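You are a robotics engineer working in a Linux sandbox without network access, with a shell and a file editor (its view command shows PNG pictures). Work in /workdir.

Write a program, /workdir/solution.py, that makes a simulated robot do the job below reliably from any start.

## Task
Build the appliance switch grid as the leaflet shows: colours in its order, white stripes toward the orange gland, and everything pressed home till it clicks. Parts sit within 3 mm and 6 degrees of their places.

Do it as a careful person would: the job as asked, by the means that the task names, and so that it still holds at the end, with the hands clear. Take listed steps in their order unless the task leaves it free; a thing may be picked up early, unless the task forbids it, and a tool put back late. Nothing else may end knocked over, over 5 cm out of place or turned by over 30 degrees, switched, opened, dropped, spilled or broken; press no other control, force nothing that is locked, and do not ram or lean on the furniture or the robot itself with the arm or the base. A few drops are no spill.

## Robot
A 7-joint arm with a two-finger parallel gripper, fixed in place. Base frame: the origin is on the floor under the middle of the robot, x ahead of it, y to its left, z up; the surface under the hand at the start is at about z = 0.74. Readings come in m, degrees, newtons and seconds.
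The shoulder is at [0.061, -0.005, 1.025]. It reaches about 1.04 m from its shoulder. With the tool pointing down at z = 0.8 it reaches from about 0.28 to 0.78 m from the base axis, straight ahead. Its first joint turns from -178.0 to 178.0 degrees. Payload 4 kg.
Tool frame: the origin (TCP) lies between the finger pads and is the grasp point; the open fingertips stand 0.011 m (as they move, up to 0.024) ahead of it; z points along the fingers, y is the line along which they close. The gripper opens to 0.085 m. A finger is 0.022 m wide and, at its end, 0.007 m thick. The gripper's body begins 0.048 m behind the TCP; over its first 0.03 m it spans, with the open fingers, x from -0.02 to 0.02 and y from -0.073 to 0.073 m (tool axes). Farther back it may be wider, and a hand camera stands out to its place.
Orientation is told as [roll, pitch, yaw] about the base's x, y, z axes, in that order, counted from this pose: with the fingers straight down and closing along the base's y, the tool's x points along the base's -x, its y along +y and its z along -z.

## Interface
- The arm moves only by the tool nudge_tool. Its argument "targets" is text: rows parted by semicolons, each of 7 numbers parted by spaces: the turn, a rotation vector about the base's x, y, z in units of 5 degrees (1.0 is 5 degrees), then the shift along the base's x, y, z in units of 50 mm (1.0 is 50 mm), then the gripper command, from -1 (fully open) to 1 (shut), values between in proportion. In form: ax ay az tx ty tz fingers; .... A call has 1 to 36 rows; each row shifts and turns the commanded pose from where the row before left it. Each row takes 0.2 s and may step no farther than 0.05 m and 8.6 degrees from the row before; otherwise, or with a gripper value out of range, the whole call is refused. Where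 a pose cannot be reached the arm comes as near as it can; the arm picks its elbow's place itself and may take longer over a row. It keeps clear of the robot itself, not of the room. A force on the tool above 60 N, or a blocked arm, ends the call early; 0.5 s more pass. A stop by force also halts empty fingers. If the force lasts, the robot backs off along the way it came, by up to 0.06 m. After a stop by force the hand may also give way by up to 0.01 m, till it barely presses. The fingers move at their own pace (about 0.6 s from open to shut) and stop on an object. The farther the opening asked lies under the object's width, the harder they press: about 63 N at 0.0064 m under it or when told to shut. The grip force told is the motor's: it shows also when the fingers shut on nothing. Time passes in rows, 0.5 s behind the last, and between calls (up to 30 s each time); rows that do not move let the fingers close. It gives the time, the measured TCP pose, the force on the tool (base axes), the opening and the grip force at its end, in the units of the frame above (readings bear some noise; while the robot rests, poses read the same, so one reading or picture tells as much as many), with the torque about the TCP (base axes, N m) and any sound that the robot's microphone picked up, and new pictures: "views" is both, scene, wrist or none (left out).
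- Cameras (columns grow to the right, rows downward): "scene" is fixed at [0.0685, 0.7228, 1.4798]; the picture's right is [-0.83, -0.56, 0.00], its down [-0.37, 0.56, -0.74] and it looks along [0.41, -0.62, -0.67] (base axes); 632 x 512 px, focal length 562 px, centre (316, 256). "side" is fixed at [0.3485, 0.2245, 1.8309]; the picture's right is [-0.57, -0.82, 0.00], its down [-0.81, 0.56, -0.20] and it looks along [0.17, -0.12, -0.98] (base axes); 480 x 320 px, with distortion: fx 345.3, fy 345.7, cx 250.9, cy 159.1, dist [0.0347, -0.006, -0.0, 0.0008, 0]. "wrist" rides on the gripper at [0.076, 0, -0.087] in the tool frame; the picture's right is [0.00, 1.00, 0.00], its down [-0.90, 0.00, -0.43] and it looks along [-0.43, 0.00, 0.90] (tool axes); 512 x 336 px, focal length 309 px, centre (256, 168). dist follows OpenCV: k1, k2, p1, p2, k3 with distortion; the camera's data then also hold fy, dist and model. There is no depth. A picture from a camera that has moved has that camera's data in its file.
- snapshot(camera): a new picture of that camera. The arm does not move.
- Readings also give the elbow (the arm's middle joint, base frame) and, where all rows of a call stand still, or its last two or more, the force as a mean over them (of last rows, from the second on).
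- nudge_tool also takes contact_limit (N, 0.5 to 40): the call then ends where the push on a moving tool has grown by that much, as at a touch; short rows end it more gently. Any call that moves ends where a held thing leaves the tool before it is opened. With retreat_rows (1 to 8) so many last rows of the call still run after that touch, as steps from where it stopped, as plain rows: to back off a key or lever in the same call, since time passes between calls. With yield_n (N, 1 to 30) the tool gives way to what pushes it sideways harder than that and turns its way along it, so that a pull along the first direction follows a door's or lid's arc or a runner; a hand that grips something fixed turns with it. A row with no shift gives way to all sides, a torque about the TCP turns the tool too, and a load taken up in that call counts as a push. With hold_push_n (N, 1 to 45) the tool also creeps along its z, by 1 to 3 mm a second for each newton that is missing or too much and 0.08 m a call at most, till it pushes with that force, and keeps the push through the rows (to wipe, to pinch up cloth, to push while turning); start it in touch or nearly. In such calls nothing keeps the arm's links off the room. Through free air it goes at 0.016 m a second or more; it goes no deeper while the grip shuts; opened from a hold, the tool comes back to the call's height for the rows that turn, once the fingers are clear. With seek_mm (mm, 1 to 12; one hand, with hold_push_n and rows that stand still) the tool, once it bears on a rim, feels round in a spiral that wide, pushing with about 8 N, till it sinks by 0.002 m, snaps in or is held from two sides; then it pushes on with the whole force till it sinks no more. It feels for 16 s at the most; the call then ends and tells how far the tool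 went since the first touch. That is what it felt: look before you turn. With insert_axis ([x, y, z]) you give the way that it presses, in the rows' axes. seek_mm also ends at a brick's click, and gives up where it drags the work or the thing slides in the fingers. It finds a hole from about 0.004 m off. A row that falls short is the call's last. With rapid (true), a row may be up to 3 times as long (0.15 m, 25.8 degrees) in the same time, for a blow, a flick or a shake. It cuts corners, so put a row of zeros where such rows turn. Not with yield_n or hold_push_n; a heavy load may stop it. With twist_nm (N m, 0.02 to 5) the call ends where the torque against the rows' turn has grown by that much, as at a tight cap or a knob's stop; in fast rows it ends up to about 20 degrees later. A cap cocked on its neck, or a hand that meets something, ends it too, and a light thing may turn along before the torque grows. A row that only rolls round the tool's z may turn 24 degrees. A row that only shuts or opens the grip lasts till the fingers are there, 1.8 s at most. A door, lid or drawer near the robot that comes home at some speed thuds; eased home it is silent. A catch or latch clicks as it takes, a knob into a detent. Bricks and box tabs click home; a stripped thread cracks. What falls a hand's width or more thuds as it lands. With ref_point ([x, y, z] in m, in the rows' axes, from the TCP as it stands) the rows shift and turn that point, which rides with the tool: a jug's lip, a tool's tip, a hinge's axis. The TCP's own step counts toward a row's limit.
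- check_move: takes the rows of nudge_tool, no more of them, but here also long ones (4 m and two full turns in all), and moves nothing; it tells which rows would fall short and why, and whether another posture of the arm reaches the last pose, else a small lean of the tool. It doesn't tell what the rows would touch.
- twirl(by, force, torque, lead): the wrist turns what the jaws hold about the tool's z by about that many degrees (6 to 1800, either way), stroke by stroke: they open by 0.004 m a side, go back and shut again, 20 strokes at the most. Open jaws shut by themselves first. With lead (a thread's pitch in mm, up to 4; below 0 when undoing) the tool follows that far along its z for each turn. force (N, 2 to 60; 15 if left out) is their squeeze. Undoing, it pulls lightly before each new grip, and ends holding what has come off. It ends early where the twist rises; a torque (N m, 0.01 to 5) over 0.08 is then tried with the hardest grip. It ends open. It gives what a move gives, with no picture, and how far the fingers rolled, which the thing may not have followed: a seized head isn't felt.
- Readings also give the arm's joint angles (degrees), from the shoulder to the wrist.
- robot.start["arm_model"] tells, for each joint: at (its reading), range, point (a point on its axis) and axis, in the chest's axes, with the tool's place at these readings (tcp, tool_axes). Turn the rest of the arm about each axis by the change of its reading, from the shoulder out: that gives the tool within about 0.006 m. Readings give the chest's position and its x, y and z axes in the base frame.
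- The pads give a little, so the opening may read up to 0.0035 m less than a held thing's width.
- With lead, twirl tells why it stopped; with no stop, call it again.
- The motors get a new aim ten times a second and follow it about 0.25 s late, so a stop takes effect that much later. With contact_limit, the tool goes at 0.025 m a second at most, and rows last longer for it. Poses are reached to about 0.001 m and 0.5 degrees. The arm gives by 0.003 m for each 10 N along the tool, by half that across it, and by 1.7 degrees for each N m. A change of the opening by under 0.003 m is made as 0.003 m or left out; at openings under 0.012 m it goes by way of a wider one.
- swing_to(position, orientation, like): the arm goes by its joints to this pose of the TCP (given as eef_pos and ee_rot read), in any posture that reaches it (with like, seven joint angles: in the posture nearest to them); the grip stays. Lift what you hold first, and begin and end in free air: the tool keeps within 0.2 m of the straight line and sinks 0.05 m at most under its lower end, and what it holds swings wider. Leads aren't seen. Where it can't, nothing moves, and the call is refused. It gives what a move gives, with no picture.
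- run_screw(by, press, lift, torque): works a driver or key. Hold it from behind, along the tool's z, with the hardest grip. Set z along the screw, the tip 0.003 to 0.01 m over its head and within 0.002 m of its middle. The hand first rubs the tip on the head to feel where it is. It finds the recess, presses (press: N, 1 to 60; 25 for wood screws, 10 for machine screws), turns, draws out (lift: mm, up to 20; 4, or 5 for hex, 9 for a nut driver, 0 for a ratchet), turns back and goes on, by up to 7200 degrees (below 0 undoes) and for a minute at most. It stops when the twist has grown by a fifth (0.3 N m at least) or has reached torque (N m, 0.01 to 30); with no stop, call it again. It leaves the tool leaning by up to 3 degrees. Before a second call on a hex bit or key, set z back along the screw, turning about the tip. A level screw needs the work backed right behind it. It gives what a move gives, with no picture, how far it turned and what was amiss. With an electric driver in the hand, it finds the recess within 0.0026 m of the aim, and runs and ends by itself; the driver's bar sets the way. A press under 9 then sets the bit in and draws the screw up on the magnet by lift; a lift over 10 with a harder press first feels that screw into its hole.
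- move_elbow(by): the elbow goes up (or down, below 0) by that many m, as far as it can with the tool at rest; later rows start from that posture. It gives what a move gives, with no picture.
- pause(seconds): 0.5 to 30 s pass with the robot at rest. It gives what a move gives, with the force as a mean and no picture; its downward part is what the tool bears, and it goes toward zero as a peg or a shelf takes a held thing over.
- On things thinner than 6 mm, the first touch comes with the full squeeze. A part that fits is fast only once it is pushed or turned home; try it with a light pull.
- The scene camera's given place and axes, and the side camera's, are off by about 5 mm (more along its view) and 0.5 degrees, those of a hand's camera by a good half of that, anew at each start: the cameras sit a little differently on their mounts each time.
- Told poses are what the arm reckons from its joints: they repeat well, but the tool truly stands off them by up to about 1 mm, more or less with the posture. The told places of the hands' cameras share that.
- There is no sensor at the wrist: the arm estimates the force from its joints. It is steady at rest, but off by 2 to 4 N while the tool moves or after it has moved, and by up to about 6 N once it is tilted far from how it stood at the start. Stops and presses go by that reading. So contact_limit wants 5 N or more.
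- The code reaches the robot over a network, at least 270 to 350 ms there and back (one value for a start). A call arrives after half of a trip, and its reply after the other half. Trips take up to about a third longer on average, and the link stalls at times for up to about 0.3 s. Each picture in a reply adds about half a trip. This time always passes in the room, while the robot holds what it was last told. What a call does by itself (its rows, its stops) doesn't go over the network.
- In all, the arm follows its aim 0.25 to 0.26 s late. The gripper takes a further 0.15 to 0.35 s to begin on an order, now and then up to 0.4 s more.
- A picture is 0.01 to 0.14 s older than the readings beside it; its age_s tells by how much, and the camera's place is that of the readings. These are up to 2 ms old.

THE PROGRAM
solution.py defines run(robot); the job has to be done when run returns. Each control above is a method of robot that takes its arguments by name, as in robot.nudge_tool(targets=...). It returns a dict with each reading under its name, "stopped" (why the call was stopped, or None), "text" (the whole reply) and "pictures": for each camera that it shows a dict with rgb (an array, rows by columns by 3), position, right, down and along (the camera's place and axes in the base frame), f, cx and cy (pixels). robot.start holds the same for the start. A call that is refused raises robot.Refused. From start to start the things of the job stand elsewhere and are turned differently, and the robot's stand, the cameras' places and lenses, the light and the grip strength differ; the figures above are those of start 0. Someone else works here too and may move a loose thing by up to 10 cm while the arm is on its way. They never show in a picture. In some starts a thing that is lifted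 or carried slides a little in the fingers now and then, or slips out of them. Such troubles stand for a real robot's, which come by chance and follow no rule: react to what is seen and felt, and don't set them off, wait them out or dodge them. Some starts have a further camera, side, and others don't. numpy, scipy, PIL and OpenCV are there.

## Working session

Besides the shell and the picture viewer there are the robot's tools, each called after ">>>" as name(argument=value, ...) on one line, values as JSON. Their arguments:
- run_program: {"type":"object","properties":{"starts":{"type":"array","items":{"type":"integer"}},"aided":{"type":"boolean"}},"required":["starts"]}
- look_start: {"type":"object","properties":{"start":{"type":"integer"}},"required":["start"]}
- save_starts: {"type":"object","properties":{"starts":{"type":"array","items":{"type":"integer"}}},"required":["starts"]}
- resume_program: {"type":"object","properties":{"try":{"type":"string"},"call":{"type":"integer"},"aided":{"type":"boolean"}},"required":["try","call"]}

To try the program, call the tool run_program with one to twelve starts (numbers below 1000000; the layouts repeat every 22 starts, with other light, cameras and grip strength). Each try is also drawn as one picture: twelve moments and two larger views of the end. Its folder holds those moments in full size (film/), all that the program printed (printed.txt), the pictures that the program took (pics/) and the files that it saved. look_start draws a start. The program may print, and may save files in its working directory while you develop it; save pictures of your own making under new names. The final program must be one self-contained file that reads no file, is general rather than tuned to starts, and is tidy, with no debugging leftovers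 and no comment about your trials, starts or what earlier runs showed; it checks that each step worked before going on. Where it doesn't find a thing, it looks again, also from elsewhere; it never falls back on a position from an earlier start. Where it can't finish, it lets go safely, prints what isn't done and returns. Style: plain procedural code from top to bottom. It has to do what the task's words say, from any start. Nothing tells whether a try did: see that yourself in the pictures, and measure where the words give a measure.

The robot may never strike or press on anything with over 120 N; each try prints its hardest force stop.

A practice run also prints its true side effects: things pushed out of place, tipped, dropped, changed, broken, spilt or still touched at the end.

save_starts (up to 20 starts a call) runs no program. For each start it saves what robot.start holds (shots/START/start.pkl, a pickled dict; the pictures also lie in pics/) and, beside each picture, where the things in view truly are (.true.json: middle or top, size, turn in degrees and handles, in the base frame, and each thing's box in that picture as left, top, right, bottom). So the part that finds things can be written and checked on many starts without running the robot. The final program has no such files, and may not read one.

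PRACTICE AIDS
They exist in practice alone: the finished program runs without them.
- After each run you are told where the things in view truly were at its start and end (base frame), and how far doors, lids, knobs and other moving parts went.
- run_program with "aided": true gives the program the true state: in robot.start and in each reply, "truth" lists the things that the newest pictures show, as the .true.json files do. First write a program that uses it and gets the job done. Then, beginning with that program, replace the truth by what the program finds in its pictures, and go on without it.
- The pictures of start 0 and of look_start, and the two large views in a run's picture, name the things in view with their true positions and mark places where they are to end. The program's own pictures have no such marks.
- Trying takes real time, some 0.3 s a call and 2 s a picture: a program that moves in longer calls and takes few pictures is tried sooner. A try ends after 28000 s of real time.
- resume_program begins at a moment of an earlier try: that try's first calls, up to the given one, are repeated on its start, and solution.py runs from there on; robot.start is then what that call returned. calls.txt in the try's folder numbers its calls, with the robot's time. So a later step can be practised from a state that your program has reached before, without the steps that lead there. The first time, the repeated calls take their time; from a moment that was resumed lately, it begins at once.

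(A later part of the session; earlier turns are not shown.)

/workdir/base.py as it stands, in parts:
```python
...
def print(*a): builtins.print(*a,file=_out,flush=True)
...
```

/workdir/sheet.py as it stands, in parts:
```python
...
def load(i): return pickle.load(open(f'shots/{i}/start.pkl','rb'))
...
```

View /workdir/v/fuses.png

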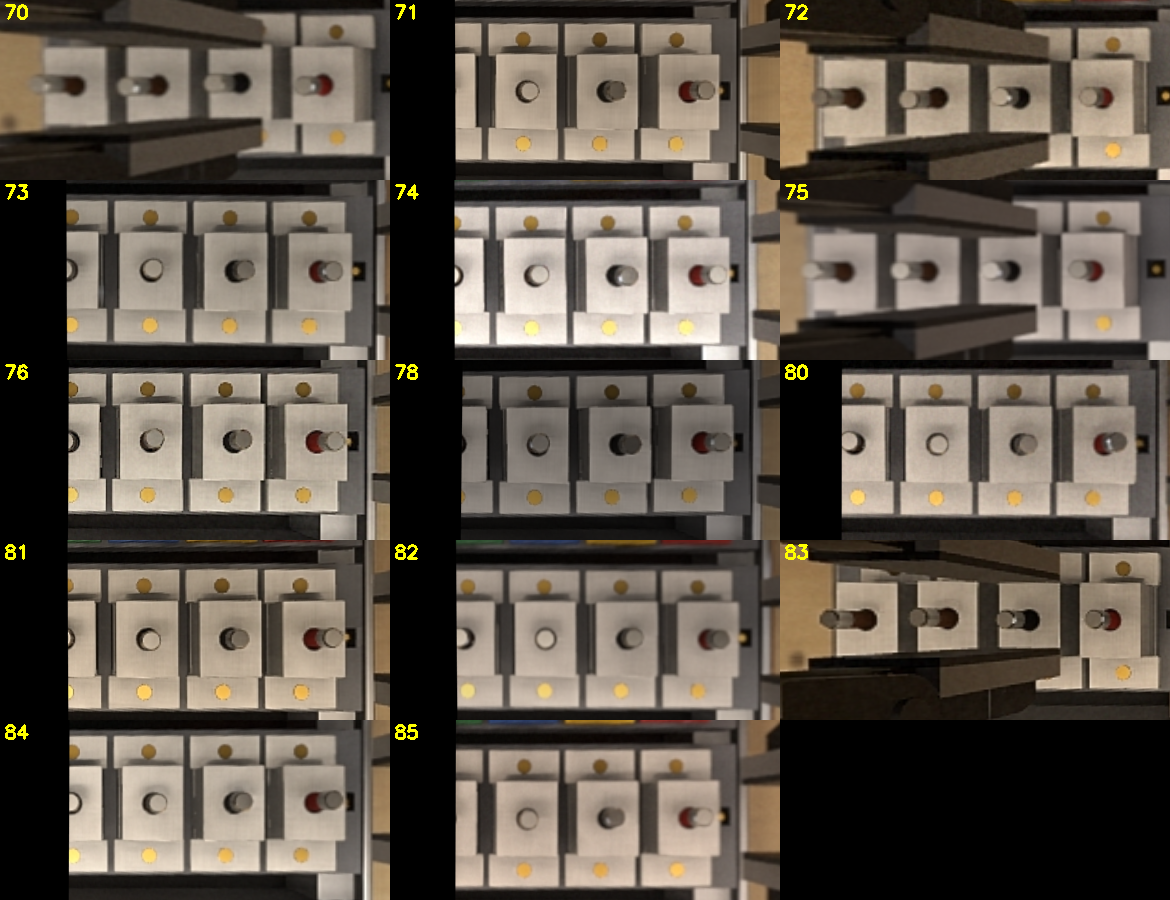

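View /workdir/v/ends.png

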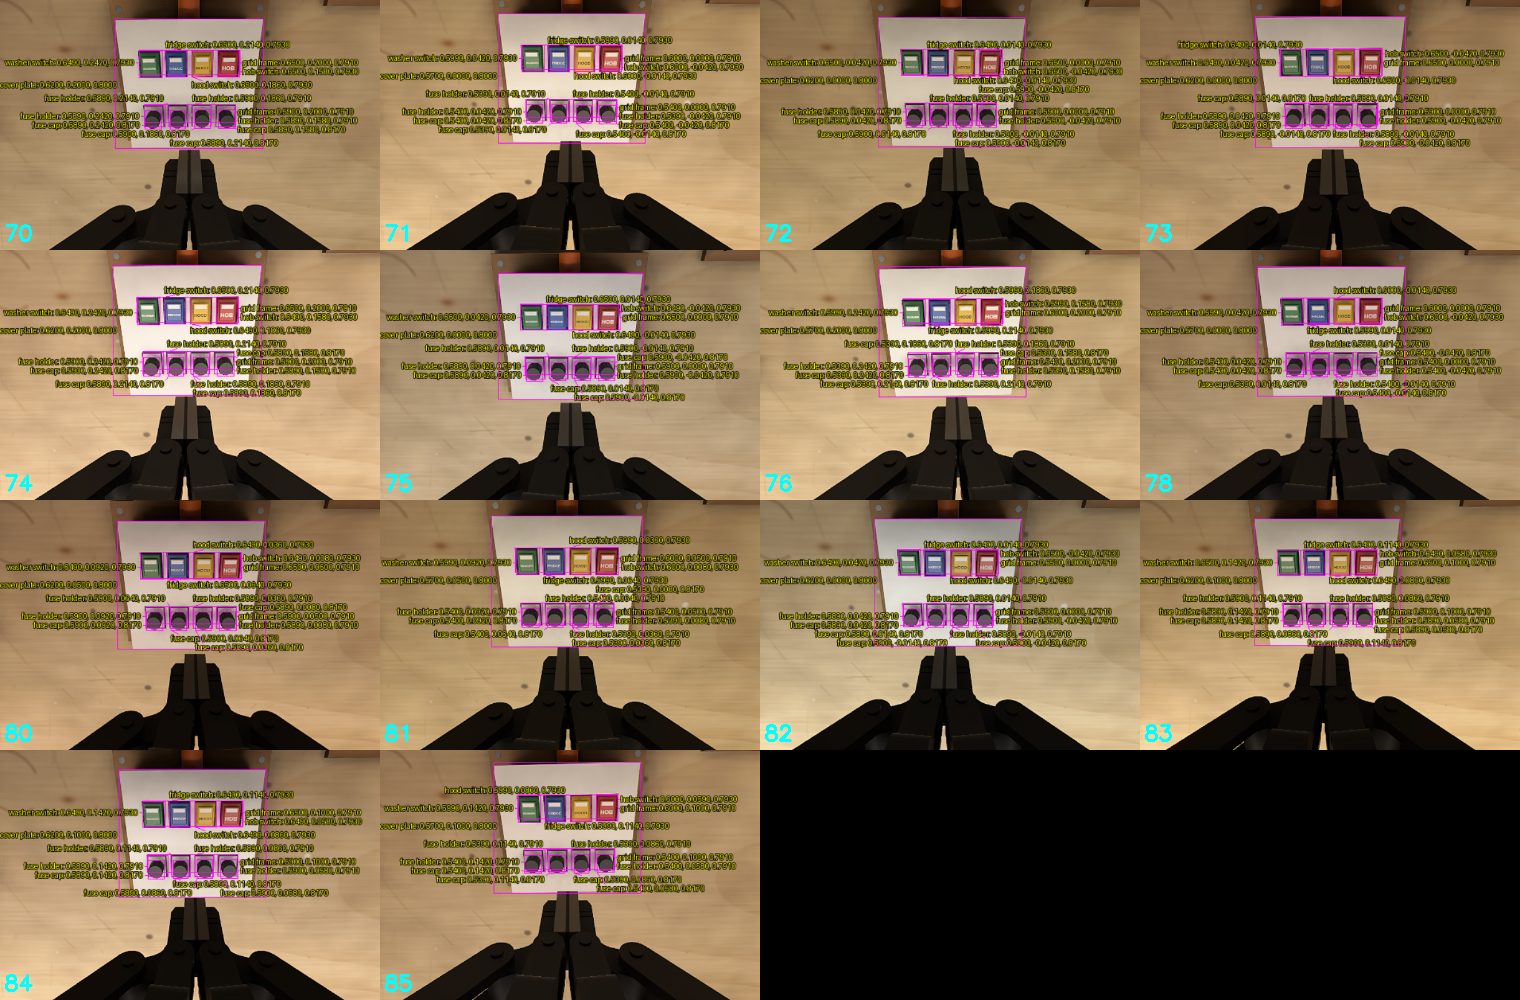

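```bash
cd /workdir && python3 - <<'E'
import json, glob, numpy as np
run='045_start73'
calls={int(l.split()[0]):l.split() for l in open(f'runs/{run}/calls.txt') if l[0].isdigit()}
print('swing_to', [k for k,v in calls.items() if 'swing_to' in v])
out=[]
for f in sorted(glob.glob(f'runs/{run}/pics/*_wrist.json'), key=lambda s:int(s.split('/')[-1].split('_')[0])):
    c=json.load(open(f)); r,d,a,p=(np.array(c[k]) for k in('right','down','along','position'))
    x=-0.902*d-0.431*a; z=-0.431*d+0.902*a; t=p-0.076*x+0.087*z+0.06*z
    out.append(f"{f.split('/')[-1][:3]}({t[0]:.2f},{t[1]:.2f},{t[2]:.2f})")
print(len(out)); print(' '.join(out[25:]))
E
```

```text
swing_to []
253
100(0.61,0.18,0.84) 103(0.60,0.17,0.75) 112(0.59,-0.00,0.77) 123(0.59,-0.00,0.79) 127(0.45,-0.28,0.80) 129(0.46,-0.26,0.75) 136(0.61,-0.33,0.82) 144(0.58,-0.36,0.80) 147(0.58,-0.36,0.78) 152(0.58,-0.36,0.78) 156(0.65,0.04,0.80) 168(0.65,0.04,0.81) 171(0.75,-0.11,0.80) 174(0.76,-0.08,0.75) 180(0.52,-0.31,0.76) 188(0.50,-0.30,0.80) 190(0.52,-0.31,0.75) 198(0.46,-0.34,0.81) 206(0.48,-0.30,0.80) 209(0.48,-0.30,0.78) 215(0.48,-0.30,0.78) 221(0.65,0.01,0.80) 232(0.65,0.01,0.81) 236(0.45,-0.05,0.80) 239(0.43,-0.06,0.75) 242(0.38,-0.02,0.80) 245(0.34,-0.03,0.75) 251(0.46,0.17,0.76) 259(0.46,0.20,0.80) 261(0.46,0.18,0.75) 267(0.56,0.14,0.81) 275(0.54,0.18,0.81) 277(0.54,0.18,0.78) 282(0.54,0.18,0.78) 286(0.65,-0.01,0.80) 297(0.65,-0.01,0.81) 301(0.47,-0.19,0.80) 303(0.49,-0.17,0.75) 310(0.46,-0.34,0.82) 318(0.48,-0.30,0.81) 321(0.48,-0.30,0.78) 326(0.48,-0.30,0.78) 332(0.65,-0.04,0.80) 343(0.65,-0.04,0.81) 348(0.59,-0.23,0.80) 351(0.59,-0.25,0.75) 358(0.55,-0.21,0.81) 366(0.52,-0.24,0.80) 368(0.52,-0.24,0.78) 375(0.59,0.04,0.80) 387(0.59,0.04,0.81) 390(0.46,-0.42,0.80) 393(0.44,-0.41,0.75) 400(0.46,-0.36,0.81)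 408(0.48,-0.32,0.80) 410(0.48,-0.32,0.78) 420(0.59,0.01,0.80) 430(0.59,0.01,0.81) 433(0.67,-0.44,0.80) 435(0.67,-0.43,0.75) 441(0.50,-0.29,0.76) 449(0.50,-0.28,0.80) 451(0.49,-0.30,0.75) 458(0.53,-0.25,0.82) 466(0.50,-0.28,0.80) 468(0.50,-0.28,0.78) 475(0.59,-0.01,0.80) 485(0.59,-0.01,0.81) 488(0.76,-0.41,0.80) 491(0.74,-0.41,0.75) 498(0.56,-0.17,0.81) 505(0.54,-0.20,0.80) 508(0.54,-0.20,0.78) 516(0.59,-0.04,0.80) 526(0.59,-0.04,0.81) 530(0.70,-0.24,0.85) 534(0.72,-0.23,0.77) 543(0.59,0.04,0.80) 548(0.59,0.04,0.82) 552(0.70,-0.33,0.85) 555(0.72,-0.32,0.77) 562(0.59,0.02,0.80) 569(0.59,0.02,0.80) 574(0.59,0.01,0.82) 577(0.72,-0.19,0.86) 579(0.72,-0.19,0.77) 587(0.59,-0.02,0.80) 592(0.59,-0.02,0.82) 597(0.70,-0.28,0.85) 600(0.72,-0.28,0.76) 607(0.59,-0.04,0.80) 612(0.59,-0.04,0.82) 615(0.63,0.27,0.77) 617(0.63,0.26,0.76) 619(0.63,0.27,0.75) 626(0.59,0.04,0.80) 636(0.59,0.04,0.82) 639(0.71,0.27,0.77) 641(0.70,0.27,0.76) 643(0.71,0.27,0.75) 650(0.59,0.01,0.80) 659(0.59,0.01,0.82) 662(0.85,0.26,0.77) 664(0.86,0.26,0.76) 666(0.86,0.27,0.76) 673(0.58,0.16,0.77) 680(0.56,0.18,0.77) 682(0.56,0.18,0.76) 684(0.56,0.18,0.75) 692(0.59,-0.02,0.80) 701(0.59,-0.02,0.82) 704(0.80,-0.68,0.82) 707(0.73,-0.62,0.85) 709(0.74,-0.62,0.85) 711(0.78,-0.67,0.93) 713(0.84,-0.64,0.89) 715(0.80,-0.59,0.88) 717(0.70,-0.68,0.88) 719(0.65,-0.70,0.78) 721(0.65,-0.70,0.79) 723(0.65,-0.70,0.78) 725(0.78,-0.75,0.92) 727(0.48,-0.24,0.93) 729(0.54,0.04,0.94) 731(0.61,0.30,0.87) 734(0.61,0.30,0.87) 736(0.62,0.29,0.87) 738(0.55,0.30,0.79) 740(0.56,0.30,0.87) 742(0.56,0.29,0.79) 745(0.43,0.31,0.94) 747(0.53,0.40,0.79) 750(0.53,0.41,0.79) 752(0.53,0.40,0.87) 754(0.50,0.56,0.93) 756(0.65,0.40,0.93) 758(0.68,0.36,0.79) 760(0.67,0.31,0.85) 762(0.63,0.37,0.85) 764(0.75,0.20,0.93) 766(0.77,-0.03,0.93) 768(0.73,-0.24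,0.93) 770(0.62,-0.44,0.93) 772(0.51,-0.17,0.93) 774(0.53,0.12,0.93) 776(0.38,0.36,0.93) 779(0.52,0.40,0.77) 783(0.53,0.40,0.86) 786(0.53,0.41,0.86) 788(0.54,0.40,0.86) 790(0.54,0.41,0.89) 792(0.64,0.41,0.88) 794(0.68,0.37,0.79) 796(0.63,0.34,0.85) 798(0.67,0.36,0.84) 800(0.54,0.51,0.88) 802(0.44,0.41,0.89) 804(0.53,0.40,0.79) 806(0.52,0.41,0.79) 808(0.53,0.41,0.87) 810(0.54,0.31,0.89) 812(0.48,-0.24,0.94) 814(0.54,0.04,0.93) 816(0.61,0.30,0.87) 819(0.61,0.30,0.87) 821(0.62,0.29,0.87) 823(0.55,0.30,0.79) 825(0.56,0.30,0.87) 827(0.56,0.29,0.79) 829(0.43,0.31,0.93) 831(0.50,0.56,0.93) 833(0.65,0.40,0.93) 835(0.75,0.20,0.93) 837(0.77,-0.03,0.93) 839(0.73,-0.24,0.93) 841(0.62,-0.44,0.93) 843(0.51,-0.17,0.93) 845(0.53,0.12,0.93) 848(0.38,0.36,0.93) 850(0.52,0.40,0.77) 853(0.53,0.40,0.86) 855(0.53,0.41,0.86) 858(0.54,0.40,0.86) 860(0.54,0.41,0.88) 862(0.64,0.41,0.88) 864(0.68,0.37,0.79) 866(0.64,0.34,0.85) 868(0.67,0.36,0.85) 870(0.54,0.51,0.88) 872(0.44,0.41,0.89) 874(0.53,0.40,0.79) 876(0.52,0.41,0.79) 878(0.53,0.41,0.87) 880(0.54,0.31,0.89) 882(0.48,-0.24,0.93) 884(0.54,0.04,0.93) 886(0.55,0.30,0.79) 888(0.56,0.30,0.87) 890(0.56,0.29,0.79) 892(0.61,0.30,0.87) 894(0.61,0.31,0.87) 896(0.62,0.29,0.87) 899(0.43,0.31,0.94) 901(0.50,0.56,0.93) 903(0.65,0.40,0.93) 905(0.75,0.20,0.93) 907(0.77,-0.03,0.93) 909(0.73,-0.24,0.93) 911(0.62,-0.44,0.93) 913(0.51,-0.17,0.94) 915(0.53,0.12,0.93) 918(0.38,0.36,0.94) 920(0.52,0.40,0.76) 923(0.53,0.40,0.86) 926(0.53,0.41,0.86) 928(0.54,0.40,0.86) 931(0.53,0.40,0.76) 933(0.52,0.40,0.75) 942(0.53,0.20,0.76) 949(0.54,0.20,0.77) 951(0.54,0.20,0.76) 953(0.54,0.20,0.75) 961(0.59,-0.04,0.80) 970(0.59,-0.04,0.82) 973(0.62,0.38,0.90) 975(0.64,0.37,0.78) 982(0.65,0.00,0.79) 987(0.65,-0.00,0.82)
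```

View /workdir/runs/045_start73/film.png

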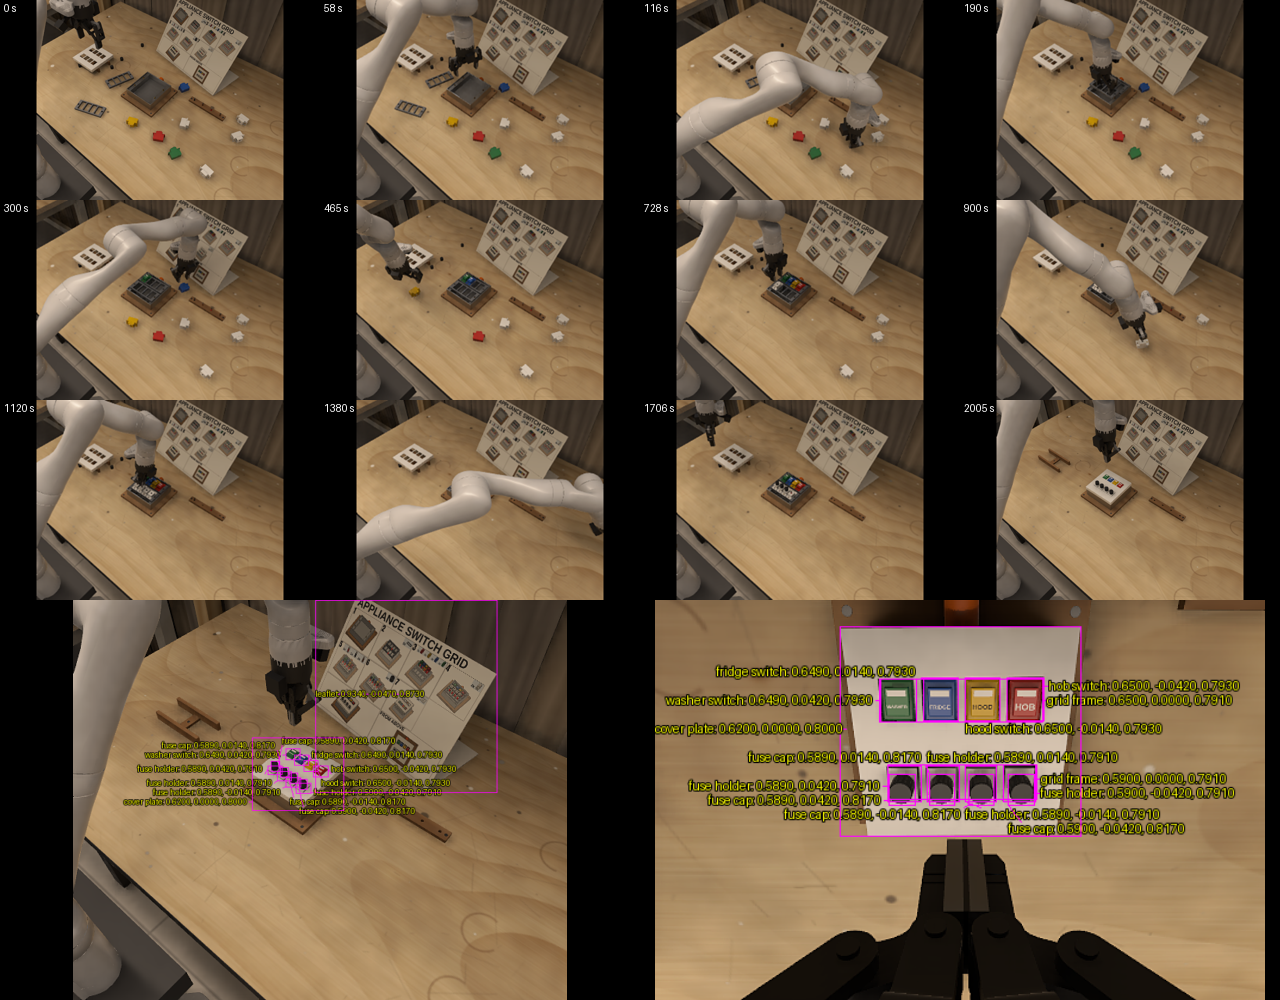

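```bash
cd /workdir && python3 - <<'E'
import cv2,json,numpy as np
t=[]
for n in (745,747,750,776,779,783,786,788,920,923,931,933):
    f=f'runs/045_start73/pics/{n:03d}_wrist'; im=cv2.imread(f+'.png'); c=json.load(open(f+'.json'))
    r,d,a,p=(np.array(c[k]) for k in('right','down','along','position')); P=np.array([0.52,0.40,0.748])-p
    uv=np.array([P@r,P@d])/(P@a)*c['f']+(c['cx'],c['cy']); cv2.circle(im,tuple(int(v) for v in uv),30,(0,255,0),1)
    cv2.putText(im,str(n),(4,20),0,.7,(0,255,255),2); t.append(im)
cv2.imwrite('v/a.png',np.vstack([np.hstack(t[k:k+3]) for k in range(0,12,3)]))
E
```

```text
(no output)
```

View /workdir/v/a.png

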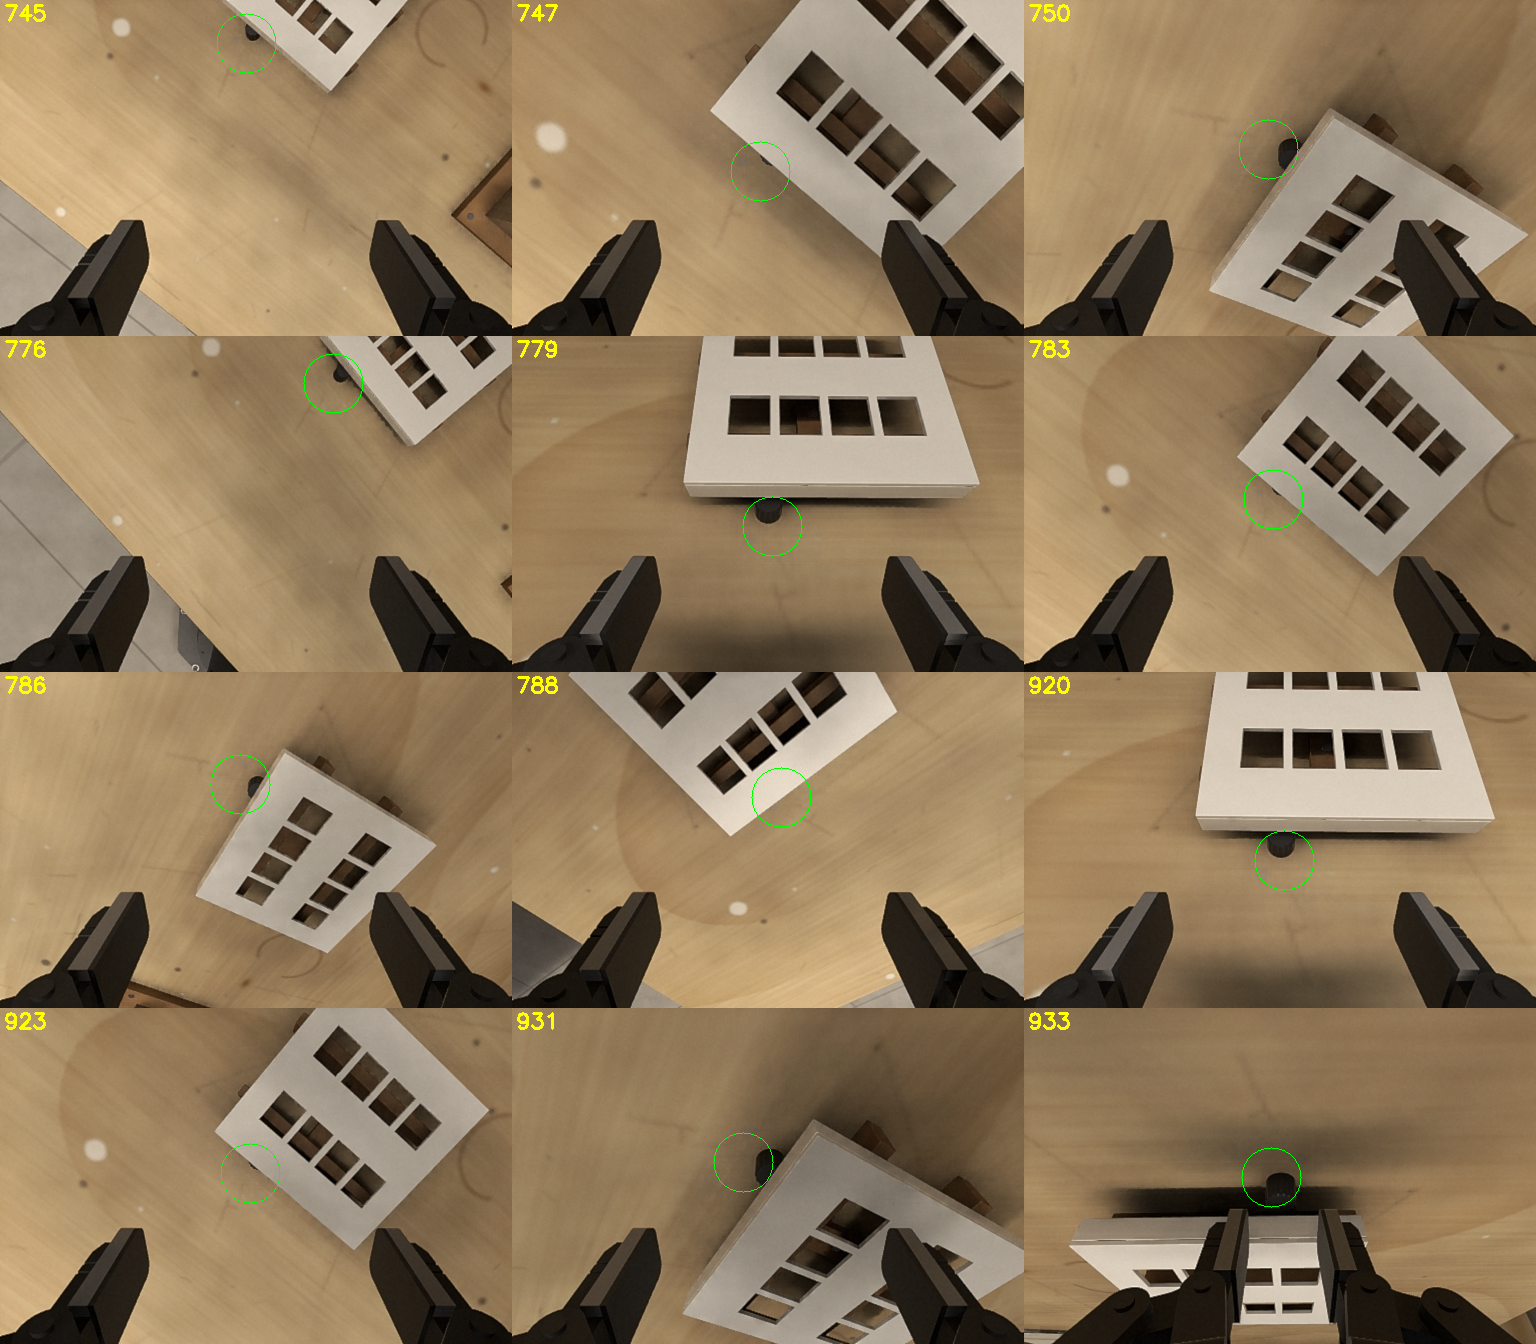

